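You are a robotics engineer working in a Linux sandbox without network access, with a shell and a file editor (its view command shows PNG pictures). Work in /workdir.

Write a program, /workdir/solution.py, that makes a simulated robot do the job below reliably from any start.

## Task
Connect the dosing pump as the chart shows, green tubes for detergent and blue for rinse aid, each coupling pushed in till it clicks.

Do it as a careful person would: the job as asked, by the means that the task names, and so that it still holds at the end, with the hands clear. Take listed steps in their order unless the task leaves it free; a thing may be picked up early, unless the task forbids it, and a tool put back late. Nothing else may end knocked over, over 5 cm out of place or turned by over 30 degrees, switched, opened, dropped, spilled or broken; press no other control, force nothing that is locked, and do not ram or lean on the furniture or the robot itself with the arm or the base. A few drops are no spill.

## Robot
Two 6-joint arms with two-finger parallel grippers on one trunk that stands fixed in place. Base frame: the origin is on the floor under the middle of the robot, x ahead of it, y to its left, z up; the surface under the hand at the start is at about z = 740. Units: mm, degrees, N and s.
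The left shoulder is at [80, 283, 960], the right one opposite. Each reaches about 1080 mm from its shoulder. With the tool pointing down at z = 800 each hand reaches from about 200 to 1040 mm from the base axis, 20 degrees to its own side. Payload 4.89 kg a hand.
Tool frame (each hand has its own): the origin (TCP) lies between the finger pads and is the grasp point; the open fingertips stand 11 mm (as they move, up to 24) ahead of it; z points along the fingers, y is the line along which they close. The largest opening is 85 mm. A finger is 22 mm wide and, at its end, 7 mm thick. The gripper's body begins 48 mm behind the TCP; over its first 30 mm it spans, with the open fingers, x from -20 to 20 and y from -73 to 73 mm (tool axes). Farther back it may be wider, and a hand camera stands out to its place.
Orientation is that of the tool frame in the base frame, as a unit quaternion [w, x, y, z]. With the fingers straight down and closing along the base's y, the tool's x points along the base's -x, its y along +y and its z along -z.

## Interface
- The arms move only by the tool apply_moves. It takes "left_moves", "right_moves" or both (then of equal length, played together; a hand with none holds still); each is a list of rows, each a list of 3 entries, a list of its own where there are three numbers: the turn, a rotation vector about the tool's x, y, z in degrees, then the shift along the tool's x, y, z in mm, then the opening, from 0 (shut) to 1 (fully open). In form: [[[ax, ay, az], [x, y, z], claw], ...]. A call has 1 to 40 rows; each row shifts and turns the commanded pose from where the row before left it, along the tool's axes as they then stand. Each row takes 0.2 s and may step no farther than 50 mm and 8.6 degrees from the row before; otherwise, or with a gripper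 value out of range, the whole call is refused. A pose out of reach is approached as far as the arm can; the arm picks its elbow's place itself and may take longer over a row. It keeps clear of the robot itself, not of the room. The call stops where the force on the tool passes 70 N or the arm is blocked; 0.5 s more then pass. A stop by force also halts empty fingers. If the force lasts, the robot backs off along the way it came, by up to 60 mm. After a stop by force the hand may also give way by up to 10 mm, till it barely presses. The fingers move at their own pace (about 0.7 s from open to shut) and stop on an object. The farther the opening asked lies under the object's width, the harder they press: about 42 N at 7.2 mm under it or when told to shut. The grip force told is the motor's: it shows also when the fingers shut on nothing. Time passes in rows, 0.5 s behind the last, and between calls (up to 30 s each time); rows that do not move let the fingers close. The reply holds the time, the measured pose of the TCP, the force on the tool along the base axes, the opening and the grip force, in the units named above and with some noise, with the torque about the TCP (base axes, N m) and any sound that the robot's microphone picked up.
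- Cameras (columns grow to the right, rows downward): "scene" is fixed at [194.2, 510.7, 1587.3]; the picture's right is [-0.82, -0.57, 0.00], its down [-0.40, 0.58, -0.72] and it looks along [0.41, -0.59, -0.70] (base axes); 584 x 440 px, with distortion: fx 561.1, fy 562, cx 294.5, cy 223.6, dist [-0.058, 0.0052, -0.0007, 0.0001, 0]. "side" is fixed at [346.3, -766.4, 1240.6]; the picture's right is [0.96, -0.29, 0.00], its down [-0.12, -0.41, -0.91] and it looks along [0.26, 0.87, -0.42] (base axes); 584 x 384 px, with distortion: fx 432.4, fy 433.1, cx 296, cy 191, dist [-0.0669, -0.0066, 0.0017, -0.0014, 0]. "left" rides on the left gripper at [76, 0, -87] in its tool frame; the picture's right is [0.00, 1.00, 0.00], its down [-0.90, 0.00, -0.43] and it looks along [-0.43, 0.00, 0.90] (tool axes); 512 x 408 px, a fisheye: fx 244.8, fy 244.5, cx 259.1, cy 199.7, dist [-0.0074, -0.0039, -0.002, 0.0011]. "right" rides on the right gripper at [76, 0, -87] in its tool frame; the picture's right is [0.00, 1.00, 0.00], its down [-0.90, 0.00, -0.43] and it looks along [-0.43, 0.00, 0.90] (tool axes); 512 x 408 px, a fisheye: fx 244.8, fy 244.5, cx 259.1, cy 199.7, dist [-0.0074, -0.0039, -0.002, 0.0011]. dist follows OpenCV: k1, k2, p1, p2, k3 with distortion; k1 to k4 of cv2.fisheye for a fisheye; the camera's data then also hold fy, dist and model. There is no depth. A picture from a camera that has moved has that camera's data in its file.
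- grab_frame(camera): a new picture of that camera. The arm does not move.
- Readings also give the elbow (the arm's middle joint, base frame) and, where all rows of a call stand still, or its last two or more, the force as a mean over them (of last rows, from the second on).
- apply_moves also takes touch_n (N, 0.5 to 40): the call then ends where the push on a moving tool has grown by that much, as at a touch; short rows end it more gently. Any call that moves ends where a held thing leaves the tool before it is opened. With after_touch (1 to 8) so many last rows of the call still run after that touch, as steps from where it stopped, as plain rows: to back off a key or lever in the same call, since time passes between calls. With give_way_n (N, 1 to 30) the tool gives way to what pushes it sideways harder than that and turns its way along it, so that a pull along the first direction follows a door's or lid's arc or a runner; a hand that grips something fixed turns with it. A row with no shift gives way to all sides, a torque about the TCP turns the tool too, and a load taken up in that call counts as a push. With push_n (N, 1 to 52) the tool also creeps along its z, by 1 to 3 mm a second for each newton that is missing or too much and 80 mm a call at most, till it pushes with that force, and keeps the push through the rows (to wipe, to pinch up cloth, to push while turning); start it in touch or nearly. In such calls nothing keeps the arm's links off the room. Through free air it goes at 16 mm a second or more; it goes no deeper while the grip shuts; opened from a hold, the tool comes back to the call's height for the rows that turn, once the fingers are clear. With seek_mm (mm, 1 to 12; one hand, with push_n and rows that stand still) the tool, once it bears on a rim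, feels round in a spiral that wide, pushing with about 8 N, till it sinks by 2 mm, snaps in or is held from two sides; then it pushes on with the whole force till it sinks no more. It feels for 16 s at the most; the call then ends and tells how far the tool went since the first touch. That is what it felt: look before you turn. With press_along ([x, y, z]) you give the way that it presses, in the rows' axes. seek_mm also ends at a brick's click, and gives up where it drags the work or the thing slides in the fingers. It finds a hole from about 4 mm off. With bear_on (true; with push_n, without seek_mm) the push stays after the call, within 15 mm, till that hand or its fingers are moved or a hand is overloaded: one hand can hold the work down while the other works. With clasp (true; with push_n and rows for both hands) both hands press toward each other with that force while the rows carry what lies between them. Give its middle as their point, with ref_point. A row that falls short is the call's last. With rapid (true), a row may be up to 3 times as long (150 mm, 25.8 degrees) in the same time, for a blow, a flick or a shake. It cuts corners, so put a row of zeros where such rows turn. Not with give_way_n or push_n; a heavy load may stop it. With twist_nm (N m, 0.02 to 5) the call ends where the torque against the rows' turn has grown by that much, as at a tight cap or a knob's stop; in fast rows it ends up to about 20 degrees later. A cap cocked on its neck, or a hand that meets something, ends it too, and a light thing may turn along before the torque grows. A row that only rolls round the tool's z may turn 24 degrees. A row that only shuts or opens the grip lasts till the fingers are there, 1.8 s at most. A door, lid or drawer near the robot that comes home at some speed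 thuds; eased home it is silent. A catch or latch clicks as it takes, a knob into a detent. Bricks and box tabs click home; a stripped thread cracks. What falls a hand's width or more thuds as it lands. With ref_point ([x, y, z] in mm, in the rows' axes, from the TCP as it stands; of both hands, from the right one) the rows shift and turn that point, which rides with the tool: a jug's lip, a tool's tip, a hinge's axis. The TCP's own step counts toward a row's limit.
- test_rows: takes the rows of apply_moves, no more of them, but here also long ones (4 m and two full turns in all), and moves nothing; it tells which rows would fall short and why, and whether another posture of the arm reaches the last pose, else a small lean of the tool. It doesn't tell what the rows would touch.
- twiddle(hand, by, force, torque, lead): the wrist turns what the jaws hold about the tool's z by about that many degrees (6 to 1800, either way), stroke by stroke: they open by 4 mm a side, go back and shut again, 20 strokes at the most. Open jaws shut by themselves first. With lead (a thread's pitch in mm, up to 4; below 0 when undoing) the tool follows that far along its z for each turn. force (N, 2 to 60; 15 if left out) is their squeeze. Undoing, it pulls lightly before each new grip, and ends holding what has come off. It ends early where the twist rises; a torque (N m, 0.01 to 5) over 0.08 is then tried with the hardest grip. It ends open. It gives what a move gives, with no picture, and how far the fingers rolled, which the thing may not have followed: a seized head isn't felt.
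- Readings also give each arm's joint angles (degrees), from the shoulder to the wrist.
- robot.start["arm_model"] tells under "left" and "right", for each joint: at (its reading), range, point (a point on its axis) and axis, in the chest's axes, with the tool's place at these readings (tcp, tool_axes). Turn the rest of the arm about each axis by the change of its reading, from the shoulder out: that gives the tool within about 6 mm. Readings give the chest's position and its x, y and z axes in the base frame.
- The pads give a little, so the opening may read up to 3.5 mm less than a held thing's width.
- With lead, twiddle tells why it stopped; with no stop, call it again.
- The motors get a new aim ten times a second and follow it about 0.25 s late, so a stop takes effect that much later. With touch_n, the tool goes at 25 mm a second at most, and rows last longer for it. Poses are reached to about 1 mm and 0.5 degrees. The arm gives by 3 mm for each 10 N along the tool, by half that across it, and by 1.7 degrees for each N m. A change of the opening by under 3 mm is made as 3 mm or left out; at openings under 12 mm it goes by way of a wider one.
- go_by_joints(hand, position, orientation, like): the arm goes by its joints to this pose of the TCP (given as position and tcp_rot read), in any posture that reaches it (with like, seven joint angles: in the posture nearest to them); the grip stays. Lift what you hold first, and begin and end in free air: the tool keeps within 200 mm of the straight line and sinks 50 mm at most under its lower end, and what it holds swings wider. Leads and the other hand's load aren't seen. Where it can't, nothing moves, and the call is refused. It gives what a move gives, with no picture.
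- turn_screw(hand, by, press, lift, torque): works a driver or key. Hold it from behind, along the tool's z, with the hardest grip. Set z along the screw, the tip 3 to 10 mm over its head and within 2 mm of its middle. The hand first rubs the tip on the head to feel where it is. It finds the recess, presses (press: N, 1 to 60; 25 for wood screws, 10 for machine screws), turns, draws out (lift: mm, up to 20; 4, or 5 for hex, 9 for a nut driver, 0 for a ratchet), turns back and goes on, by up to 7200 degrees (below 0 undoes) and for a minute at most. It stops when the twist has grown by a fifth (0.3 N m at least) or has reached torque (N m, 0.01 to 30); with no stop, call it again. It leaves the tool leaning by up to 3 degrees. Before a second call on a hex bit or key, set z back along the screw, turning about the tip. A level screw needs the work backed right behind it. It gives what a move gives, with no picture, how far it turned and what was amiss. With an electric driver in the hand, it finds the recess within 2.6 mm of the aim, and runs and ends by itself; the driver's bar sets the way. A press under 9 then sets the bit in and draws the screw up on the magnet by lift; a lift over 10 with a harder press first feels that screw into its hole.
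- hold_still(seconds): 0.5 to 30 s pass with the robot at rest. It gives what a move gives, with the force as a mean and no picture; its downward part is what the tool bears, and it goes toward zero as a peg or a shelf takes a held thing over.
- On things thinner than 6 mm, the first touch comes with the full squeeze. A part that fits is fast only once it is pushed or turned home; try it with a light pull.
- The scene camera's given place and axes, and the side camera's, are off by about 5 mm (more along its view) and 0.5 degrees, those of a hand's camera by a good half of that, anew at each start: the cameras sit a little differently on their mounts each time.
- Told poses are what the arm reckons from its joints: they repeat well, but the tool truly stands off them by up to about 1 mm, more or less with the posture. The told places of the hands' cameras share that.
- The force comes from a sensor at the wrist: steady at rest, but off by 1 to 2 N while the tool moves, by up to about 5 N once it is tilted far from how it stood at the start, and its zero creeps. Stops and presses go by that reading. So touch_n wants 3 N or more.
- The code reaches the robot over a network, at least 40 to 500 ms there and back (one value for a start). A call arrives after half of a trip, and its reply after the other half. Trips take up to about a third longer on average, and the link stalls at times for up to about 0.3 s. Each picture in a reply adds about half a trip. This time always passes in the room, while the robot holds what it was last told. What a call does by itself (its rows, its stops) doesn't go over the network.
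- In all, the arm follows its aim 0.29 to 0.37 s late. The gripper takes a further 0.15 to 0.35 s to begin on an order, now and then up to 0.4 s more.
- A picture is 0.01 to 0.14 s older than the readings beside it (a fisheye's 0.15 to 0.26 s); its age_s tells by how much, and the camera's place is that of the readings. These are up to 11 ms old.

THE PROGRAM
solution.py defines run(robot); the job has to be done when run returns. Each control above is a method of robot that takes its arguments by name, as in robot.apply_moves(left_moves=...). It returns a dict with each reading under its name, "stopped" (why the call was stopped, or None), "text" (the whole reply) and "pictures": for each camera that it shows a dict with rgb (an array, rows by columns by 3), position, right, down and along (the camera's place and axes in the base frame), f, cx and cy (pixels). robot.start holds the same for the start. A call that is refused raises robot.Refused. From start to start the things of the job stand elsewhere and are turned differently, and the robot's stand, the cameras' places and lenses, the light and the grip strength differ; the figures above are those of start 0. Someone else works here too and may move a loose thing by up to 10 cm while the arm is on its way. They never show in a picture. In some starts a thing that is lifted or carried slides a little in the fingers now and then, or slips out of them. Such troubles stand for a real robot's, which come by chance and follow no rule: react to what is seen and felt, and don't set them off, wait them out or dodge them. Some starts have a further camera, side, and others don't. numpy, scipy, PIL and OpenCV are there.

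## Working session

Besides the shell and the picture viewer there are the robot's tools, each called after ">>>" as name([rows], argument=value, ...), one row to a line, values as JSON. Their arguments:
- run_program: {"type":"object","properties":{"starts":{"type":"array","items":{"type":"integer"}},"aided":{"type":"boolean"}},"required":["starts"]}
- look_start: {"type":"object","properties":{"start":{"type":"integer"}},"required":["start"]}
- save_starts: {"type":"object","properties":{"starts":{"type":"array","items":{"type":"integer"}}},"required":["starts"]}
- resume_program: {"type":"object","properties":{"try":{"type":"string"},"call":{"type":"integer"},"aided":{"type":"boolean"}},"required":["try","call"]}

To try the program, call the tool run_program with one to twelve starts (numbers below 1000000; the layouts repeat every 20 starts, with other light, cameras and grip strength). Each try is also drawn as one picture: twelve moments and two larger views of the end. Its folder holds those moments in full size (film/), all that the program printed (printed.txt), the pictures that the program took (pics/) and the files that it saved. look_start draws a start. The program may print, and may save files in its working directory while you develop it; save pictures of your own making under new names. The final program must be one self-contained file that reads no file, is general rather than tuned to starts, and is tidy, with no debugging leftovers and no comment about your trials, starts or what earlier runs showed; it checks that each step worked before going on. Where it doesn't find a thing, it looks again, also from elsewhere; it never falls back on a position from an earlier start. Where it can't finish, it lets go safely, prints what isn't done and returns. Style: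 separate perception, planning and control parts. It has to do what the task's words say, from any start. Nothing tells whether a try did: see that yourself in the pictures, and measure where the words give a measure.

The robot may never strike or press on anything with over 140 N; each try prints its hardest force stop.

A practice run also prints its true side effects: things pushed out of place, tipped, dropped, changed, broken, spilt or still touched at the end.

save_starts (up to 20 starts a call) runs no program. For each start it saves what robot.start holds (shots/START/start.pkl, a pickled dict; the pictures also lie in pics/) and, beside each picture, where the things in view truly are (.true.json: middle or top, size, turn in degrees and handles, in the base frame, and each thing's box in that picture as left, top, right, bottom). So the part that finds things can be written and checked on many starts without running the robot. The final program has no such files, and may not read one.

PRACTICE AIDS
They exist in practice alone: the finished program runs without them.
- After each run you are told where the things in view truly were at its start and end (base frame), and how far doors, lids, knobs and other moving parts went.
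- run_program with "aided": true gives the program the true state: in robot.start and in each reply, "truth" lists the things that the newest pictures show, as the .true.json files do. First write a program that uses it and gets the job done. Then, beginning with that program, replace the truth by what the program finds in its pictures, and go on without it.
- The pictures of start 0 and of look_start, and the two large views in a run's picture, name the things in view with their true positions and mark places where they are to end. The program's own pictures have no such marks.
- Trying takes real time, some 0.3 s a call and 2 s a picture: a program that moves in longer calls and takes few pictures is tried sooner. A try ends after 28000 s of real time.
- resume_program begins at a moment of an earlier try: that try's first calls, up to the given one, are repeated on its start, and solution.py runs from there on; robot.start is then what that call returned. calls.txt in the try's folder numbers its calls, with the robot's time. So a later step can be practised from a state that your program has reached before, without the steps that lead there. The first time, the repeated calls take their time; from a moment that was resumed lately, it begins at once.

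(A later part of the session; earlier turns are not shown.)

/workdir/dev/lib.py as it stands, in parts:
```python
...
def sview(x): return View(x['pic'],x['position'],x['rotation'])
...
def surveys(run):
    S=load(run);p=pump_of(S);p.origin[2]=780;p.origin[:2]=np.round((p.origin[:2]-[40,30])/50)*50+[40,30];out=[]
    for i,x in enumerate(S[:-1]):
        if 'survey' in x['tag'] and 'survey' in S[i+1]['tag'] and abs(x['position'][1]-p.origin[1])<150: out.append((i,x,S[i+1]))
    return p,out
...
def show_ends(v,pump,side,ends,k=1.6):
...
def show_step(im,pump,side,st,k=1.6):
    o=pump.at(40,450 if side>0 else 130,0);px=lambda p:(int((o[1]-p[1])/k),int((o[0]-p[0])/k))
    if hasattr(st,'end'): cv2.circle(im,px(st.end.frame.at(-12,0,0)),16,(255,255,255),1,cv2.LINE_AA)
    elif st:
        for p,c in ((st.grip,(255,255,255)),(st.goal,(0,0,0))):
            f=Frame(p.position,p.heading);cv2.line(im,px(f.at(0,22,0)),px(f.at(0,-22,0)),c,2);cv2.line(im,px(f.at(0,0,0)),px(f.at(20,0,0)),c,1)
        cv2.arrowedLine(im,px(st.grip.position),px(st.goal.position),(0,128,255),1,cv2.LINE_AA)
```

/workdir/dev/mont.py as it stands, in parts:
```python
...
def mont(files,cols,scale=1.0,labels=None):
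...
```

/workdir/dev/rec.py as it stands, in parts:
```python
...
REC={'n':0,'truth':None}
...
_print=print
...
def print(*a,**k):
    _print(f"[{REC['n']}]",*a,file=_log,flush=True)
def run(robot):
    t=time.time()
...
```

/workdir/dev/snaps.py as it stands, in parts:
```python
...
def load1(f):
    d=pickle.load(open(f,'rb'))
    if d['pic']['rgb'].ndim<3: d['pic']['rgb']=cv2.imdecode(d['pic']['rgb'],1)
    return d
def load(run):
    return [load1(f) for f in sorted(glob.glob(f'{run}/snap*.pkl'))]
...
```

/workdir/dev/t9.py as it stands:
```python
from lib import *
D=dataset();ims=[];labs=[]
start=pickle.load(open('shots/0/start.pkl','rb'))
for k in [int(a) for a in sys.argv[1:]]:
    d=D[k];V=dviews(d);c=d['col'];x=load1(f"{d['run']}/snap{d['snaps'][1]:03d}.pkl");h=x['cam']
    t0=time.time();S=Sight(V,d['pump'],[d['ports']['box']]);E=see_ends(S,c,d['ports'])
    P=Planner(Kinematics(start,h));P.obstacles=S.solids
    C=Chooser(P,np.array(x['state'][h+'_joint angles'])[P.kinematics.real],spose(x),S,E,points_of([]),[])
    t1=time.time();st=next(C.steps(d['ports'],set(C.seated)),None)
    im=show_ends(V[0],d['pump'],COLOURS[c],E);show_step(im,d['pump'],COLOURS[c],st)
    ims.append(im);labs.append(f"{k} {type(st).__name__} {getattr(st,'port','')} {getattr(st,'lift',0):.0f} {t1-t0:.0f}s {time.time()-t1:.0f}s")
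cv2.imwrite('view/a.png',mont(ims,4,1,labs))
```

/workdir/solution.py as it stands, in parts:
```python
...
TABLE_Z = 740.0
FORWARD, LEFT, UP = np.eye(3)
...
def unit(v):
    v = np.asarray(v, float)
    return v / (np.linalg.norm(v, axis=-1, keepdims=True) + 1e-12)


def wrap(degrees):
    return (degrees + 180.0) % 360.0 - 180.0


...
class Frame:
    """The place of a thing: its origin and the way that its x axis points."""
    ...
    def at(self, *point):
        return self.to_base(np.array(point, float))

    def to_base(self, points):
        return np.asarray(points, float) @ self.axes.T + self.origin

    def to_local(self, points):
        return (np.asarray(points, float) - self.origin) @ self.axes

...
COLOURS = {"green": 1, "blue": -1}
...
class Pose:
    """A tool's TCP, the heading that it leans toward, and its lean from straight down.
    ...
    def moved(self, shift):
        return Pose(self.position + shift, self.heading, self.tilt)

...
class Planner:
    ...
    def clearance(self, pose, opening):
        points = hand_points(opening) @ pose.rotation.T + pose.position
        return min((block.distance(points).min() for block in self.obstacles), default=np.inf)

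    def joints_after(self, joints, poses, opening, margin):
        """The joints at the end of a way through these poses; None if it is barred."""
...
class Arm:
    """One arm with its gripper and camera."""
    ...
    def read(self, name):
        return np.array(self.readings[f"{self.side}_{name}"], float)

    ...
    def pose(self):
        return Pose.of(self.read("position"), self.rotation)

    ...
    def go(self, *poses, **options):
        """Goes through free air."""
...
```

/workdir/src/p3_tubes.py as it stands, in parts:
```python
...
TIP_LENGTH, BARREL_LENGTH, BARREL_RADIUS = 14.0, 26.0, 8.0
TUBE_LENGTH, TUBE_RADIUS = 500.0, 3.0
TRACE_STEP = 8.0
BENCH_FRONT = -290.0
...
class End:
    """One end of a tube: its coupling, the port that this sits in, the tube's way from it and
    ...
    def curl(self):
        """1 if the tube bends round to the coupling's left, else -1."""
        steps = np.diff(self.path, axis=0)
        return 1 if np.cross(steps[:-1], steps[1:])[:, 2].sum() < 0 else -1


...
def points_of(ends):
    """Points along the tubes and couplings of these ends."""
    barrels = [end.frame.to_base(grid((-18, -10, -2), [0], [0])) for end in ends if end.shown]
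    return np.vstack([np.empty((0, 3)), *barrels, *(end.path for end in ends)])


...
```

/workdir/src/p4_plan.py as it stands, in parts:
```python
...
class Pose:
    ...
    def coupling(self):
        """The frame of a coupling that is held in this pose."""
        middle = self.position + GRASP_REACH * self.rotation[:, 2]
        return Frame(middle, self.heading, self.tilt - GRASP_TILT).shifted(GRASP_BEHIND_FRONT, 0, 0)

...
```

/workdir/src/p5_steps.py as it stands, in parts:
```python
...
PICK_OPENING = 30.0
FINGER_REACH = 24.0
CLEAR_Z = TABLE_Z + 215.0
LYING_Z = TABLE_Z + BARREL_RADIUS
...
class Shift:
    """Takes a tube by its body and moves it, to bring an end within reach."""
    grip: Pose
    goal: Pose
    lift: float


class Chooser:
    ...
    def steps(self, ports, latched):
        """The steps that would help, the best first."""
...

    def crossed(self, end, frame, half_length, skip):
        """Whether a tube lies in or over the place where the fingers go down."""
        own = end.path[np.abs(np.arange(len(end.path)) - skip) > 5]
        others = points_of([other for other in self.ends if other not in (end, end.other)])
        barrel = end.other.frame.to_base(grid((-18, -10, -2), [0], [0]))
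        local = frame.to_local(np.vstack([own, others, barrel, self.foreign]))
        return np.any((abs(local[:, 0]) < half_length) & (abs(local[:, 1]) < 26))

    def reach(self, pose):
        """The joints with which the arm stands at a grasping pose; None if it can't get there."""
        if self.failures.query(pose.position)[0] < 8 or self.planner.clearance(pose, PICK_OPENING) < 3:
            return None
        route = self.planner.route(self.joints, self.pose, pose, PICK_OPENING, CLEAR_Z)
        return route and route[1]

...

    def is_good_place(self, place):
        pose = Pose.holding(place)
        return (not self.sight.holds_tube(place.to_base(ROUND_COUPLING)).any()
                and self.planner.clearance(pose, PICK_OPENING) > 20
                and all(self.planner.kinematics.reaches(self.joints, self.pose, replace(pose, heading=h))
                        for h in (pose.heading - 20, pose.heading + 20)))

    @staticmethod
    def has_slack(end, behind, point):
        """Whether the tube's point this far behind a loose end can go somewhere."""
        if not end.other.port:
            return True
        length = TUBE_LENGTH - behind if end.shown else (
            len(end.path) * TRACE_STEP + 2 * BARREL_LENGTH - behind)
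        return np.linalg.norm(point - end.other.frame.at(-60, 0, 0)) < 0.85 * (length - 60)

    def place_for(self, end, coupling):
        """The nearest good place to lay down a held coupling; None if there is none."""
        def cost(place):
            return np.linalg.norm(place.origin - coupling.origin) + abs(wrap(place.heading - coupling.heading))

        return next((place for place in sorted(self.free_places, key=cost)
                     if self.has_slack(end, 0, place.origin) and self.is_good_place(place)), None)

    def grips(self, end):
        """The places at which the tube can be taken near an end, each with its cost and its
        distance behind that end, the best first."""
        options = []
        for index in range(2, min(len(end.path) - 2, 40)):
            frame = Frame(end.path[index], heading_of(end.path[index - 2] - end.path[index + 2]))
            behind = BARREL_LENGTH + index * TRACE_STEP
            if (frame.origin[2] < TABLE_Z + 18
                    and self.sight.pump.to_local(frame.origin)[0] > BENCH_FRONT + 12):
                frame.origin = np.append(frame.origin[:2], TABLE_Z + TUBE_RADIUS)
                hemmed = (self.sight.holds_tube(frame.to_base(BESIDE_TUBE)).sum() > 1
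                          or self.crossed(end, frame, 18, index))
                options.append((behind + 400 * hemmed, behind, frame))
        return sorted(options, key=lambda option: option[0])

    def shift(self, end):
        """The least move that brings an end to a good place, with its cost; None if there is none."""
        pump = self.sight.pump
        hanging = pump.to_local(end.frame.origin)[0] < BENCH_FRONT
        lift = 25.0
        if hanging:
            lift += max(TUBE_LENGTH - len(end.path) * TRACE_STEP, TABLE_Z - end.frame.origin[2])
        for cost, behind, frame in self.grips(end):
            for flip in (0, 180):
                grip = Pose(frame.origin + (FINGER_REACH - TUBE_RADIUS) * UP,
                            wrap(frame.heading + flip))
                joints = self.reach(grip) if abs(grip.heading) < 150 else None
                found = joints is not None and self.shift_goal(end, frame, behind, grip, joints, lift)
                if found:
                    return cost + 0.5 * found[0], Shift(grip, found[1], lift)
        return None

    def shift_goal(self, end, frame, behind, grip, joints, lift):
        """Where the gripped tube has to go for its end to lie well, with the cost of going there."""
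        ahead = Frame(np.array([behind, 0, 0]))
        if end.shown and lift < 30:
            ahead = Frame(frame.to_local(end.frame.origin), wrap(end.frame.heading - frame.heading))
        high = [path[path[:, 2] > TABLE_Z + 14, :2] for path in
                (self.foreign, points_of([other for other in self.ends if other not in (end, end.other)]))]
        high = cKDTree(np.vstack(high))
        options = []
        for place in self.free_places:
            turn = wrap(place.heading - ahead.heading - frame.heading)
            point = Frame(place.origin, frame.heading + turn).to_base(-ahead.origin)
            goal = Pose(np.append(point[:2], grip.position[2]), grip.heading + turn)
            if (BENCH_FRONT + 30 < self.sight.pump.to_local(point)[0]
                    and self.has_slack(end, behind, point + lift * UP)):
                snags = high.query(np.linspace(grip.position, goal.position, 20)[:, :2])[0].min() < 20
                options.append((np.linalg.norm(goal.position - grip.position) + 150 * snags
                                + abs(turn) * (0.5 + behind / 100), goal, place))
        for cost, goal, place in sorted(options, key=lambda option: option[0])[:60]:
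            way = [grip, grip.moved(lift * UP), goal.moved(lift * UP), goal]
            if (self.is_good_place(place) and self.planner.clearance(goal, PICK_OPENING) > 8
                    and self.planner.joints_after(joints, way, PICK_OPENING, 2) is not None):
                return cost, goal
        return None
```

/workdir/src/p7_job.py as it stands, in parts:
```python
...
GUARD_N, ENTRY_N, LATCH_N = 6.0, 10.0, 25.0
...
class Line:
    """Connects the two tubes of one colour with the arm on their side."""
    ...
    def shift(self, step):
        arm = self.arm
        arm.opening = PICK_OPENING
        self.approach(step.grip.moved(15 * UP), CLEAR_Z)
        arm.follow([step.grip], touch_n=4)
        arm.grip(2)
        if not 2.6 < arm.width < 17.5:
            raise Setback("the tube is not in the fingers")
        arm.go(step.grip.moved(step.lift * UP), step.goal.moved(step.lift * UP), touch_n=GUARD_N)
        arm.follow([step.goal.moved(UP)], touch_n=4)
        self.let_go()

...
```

View /workdir/view/a.png

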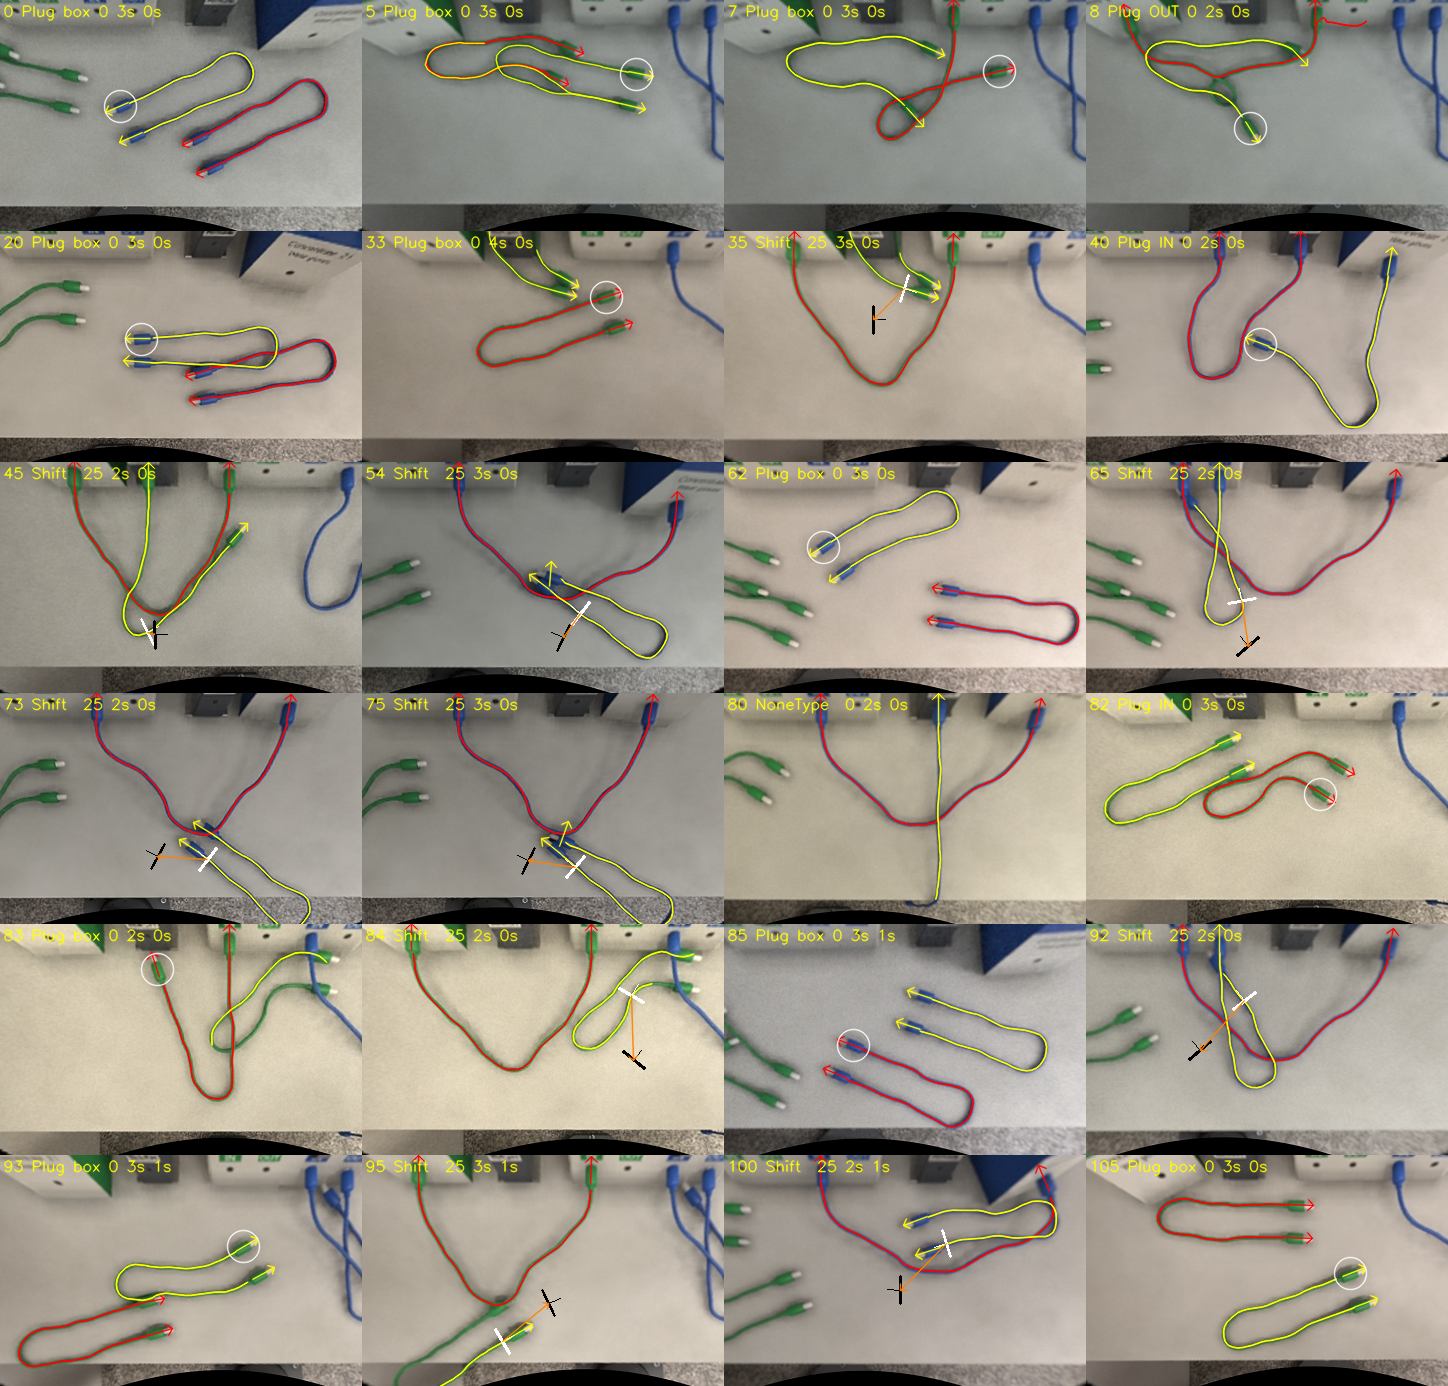

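```bash
cd /workdir && python3 - <<'E'
s=open('src/p3_tubes.py').read()
s=s.replace('''        steps = np.diff(self.path, axis=0)
        return 1 if np.cross(steps[:-1], steps[1:])[:, 2].sum() < 0 else -1
''','''        return 1 if self.frame.to_local(self.other.frame.at(-60, 0, 0))[1] > 0 else -1
''')
open('src/p3_tubes.py','w').write(s)
s=open('src/p5_steps.py').read()
s=s.replace('''    grip: Pose
    goal: Pose
    lift: float
''','''    grip: Pose
    way: list
    goal: Pose
''')
a=s.index('    @staticmethod\n    def has_slack');b=s.index('    def place_for')
s=s[:a]+'''    @staticmethod
    def tethered(end, behind, point):
        """The nearest place to a point that the tube can reach, this far behind a loose end."""
        if not end.other.port:
            return point
        anchor = end.other.frame.at(-60, 0, 0)
        slack = 0.85 * (len(end.path) * TRACE_STEP + 2 * BARREL_LENGTH - behind - 60)
        return anchor + unit(point - anchor) * np.clip(slack, 0, np.linalg.norm(point - anchor))

    def has_slack(self, end, behind, point):
        return np.allclose(self.tethered(end, behind, point), point)

'''+s[b:]
a=s.index('    def shift(self, end):')
s=s[:a]+'''    def shift(self, end):
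        """The least move that brings an end to a good place, with its cost; None if there is none."""
        for cost, behind, frame in self.grips(end):
            for flip in (0, 180):
                grip = Pose(frame.origin + (FINGER_REACH - TUBE_RADIUS) * UP,
                            wrap(frame.heading + flip))
                joints = self.reach(grip) if abs(grip.heading) < 150 else None
                if joints is None:
                    continue
                for more, step, place in self.moves(end, frame, behind, grip)[:60]:
                    if (self.is_good_place(place) and self.planner.clearance(step.goal, PICK_OPENING) > 8
                            and self.planner.joints_after(joints, [grip, *step.way, step.goal],
                                                          PICK_OPENING, 2) is not None):
                        return cost + 0.5 * more, step
        return None

    def moves(self, end, frame, behind, grip):
        """The shifts from a grip that lay the end at free places, each with its cost and that
        place, the best first. An end that hangs over the bench's edge is hoisted on the way."""
        pump, hoist = self.sight.pump, 0.0
        ahead = Frame(frame.to_local(end.frame.origin), wrap(end.frame.heading - frame.heading))
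        if pump.to_local(end.frame.origin)[0] < BENCH_FRONT:
            hoist = TUBE_LENGTH - TRACE_STEP * np.sum(pump.to_local(end.path)[:, 0] > BENCH_FRONT)
            ahead = Frame(min(hoist + 20, 200) * FORWARD)
        others = np.vstack([self.foreign, points_of(self.apart_from(end))])
        raised = cKDTree(others[others[:, 2] > TABLE_Z + 14, :2])
        options = []
        for place in self.free_places:
            turn = wrap(place.heading - ahead.heading - frame.heading)
            point = Frame(place.origin, frame.heading + turn).to_base(-ahead.origin)
            goal = Pose(np.append(point[:2], grip.position[2]), grip.heading + turn)
            if pump.to_local(point)[0] > BENCH_FRONT + 30 and self.has_slack(end, behind, point):
                top = replace(goal, position=self.tethered(end, behind, goal.position + (LIFT + hoist) * UP))
                snags = raised.query(np.linspace(grip.position, goal.position, 20)[:, :2])[0].min() < 20
                cost = (np.linalg.norm(goal.position - grip.position) + 150 * snags
                        + abs(turn) * (0.5 + behind / 100))
                way = [grip.moved(LIFT * UP), top, goal.moved(LIFT * UP)]
                options.append((cost, Shift(grip, way, goal), place))
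        return sorted(options, key=lambda option: option[0])
'''
s=s.replace("FINGER_REACH = 24.0","FINGER_REACH = 24.0\nLIFT = 25.0")
s=s.replace('''    def crossed(self''','''    def apart_from(self, end):
        return [other for other in self.ends if other not in (end, end.other)]

    def crossed(self''').replace("others = points_of([other for other in self.ends if other not in (end, end.other)])","others = points_of(self.apart_from(end))")
s=s.replace("behind + 400 * hemmed","behind + 300 * hemmed")
open('src/p5_steps.py','w').write(s)
s=open('src/p7_job.py').read()
s=s.replace("arm.go(step.grip.moved(step.lift * UP), step.goal.moved(step.lift * UP), touch_n=GUARD_N)","arm.go(*step.way, touch_n=GUARD_N)")
open('src/p7_job.py','w').write(s)
s=open('dev/t9.py').read()
s=s.replace("{getattr(st,'lift',0):.0f}","{st.way[1].position[2]-740 if hasattr(st,'way') else 0:.0f}")
open('dev/t9.py','w').write(s)
s=open('dev/rec.py').read()
s+='''
def _truth_err(arm,colour,frame):
    cs=[c for c in (REC['truth'] or []) if c['name']==colour+' coupling']
    if not cs: return ''
    c=min(cs,key=lambda c:np.linalg.norm(np.array(c['centre'])-frame.at(-10,0,0)))
    return f"err {(frame.to_local(c['centre'])+[10,0,0]).round(1)} tilt {c['tilt']}"
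def _fr(f): return (f.origin,f.heading,f.pitch)
_survey=Line.survey
def _survey2(self,places):
    _survey(self,places);c=self.chooser;E=c.ends
    REC['sv']=dict(col=self.colour,snaps=[v.n for v in c.sight.views],pump=_fr(self.pump),ports={k:_fr(v) for k,v in self.ports.items()},boxes=[_fr(b) for b in self.bench.boxes.values()],foreign=c.foreign,latched=set(self.latched),failures=list(self.failures),
        ends=[dict(frame=_fr(e.frame),port=e.port,path=e.path,shown=e.shown,other=E.index(e.other)) for e in E],step=None)
    REC.setdefault('svs',[]).append(REC['sv']);pickle.dump(REC['svs'],open('surveys.pkl','wb'))
    print('survey',self.colour,'t',self.arm.readings['clock'],'box',self.pump.to_local(self.ports['box'].origin).round()[:2],round(self.ports['box'].heading),[(e.port or (*self.pump.to_local(e.frame.origin).round().astype(int).tolist(),round(wrap(e.frame.heading)),'' if e.shown else 'lost')) for e in E])
Line.survey=_survey2
_take=Line.take
def _take2(self,st):
    if hasattr(st,'end'): d=dict(kind=type(st).__name__,port=getattr(st,'port',''),end=_fr(st.end.frame))
    else: d=dict(kind='Shift',port='',grip=(st.grip.position,st.grip.heading),goal=(st.goal.position,st.goal.heading))
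    REC['sv']['step']=d;pickle.dump(REC['svs'],open('surveys.pkl','wb'))
    print('STEP',d['kind'],d['port']);_take(self,st)
Line.take=_take2
_pick=Line.pick
def _pick2(self,end):
    _pick(self,end);print('  picked',self.arm.width,round(self.arm.pose.position[2]-740,1),round(self.arm.pose.tilt,1),_truth_err(self.arm,self.colour,self.arm.pose.coupling))
Line.pick=_pick2
_insert=Line.insert
def _insert2(self,port,*a):
    print('  inhand',self.arm.width,_truth_err(self.arm,self.colour,self.arm.pose.coupling),a)
    try: _insert(self,port,*a)
    finally: print('  inserted',port.to_local(self.arm.pose.coupling.origin).round(1),self.arm.heard)
Line.insert=_insert2
_hole=measure_hole
def measure_hole(view,port):
    h=_hole(view,port);print('  hole',h and port.to_local(h.origin)[1].round(1));return h
_push=Arm.push
def _push2(self,d,f,r,**o):
    if o: print('  SEEK')
    return _push(self,d,f,r,**o)
Arm.push=_push2
'''
s=s.replace('''    _print(f"[{REC['n']}]",*a,file=_log,flush=True)''','''    _print(f"[{REC['n']}]",*a,file=_log,flush=True)
    if str(a[0]).startswith(('Not done','All four','Stopped')): _print(*a)''')
open('dev/rec.py','w').write(s)
E
cat > dev/build.sh <<'E'
cd /workdir && cat src/p*.py dev/rec.py > solution.py && python3 -m py_compile solution.py && wc -l solution.py
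E
cat > dev/svs.py <<'E'
# python3 dev/svs.py cols run[:a-b] ...   survey pictures with what was seen and chosen
from lib import *
from types import SimpleNamespace as NS
ims=[];labs=[];N=int(sys.argv[1])
for spec in sys.argv[2:]:
    run,_,rg=spec.partition(':');L=list(enumerate(pickle.load(open(f'runs/{run}/surveys.pkl','rb'))))
    if rg: a,_,b=rg.partition('-');L=L[int(a):int(b or a)+1]
    for k,d in L:
        v=sview(load1(f"runs/{run}/snap{d['snaps'][1]:03d}.pkl"));p=Frame(*d['pump']);side=COLOURS[d['col']]
        E=[End(Frame(*e['frame']),e['port'],e['path'],None,e['shown']) for e in d['ends']]
        for e,x in zip(E,d['ends']): e.other=E[x['other']]
        im=show_ends(v,p,side,E);s=d['step']
        if s: show_step(im,p,side,NS(end=NS(frame=Frame(*s['end']))) if 'end' in s else NS(grip=Pose(*s['grip']),goal=Pose(*s['goal'])))
        ims.append(im);labs.append(f"{run[9:]}:{k} [{d['snaps'][0]}] {s['kind']+' '+s['port'] if s else ''}")
cv2.imwrite('view/a.png',mont(ims,N,1 if N<=4 else 4.2/N,labs))
E
python3 - <<'E'
import subprocess
print(subprocess.run('cd /workdir && python3 dev/t9.py 80 45 && sh dev/build.sh',shell=True,capture_output=True,text=True))
E
```

```text
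CompletedProcess(args='cd /workdir && python3 dev/t9.py 80 45 && sh dev/build.sh', returncode=0, stdout='1645 solution.py\n', stderr='')
```

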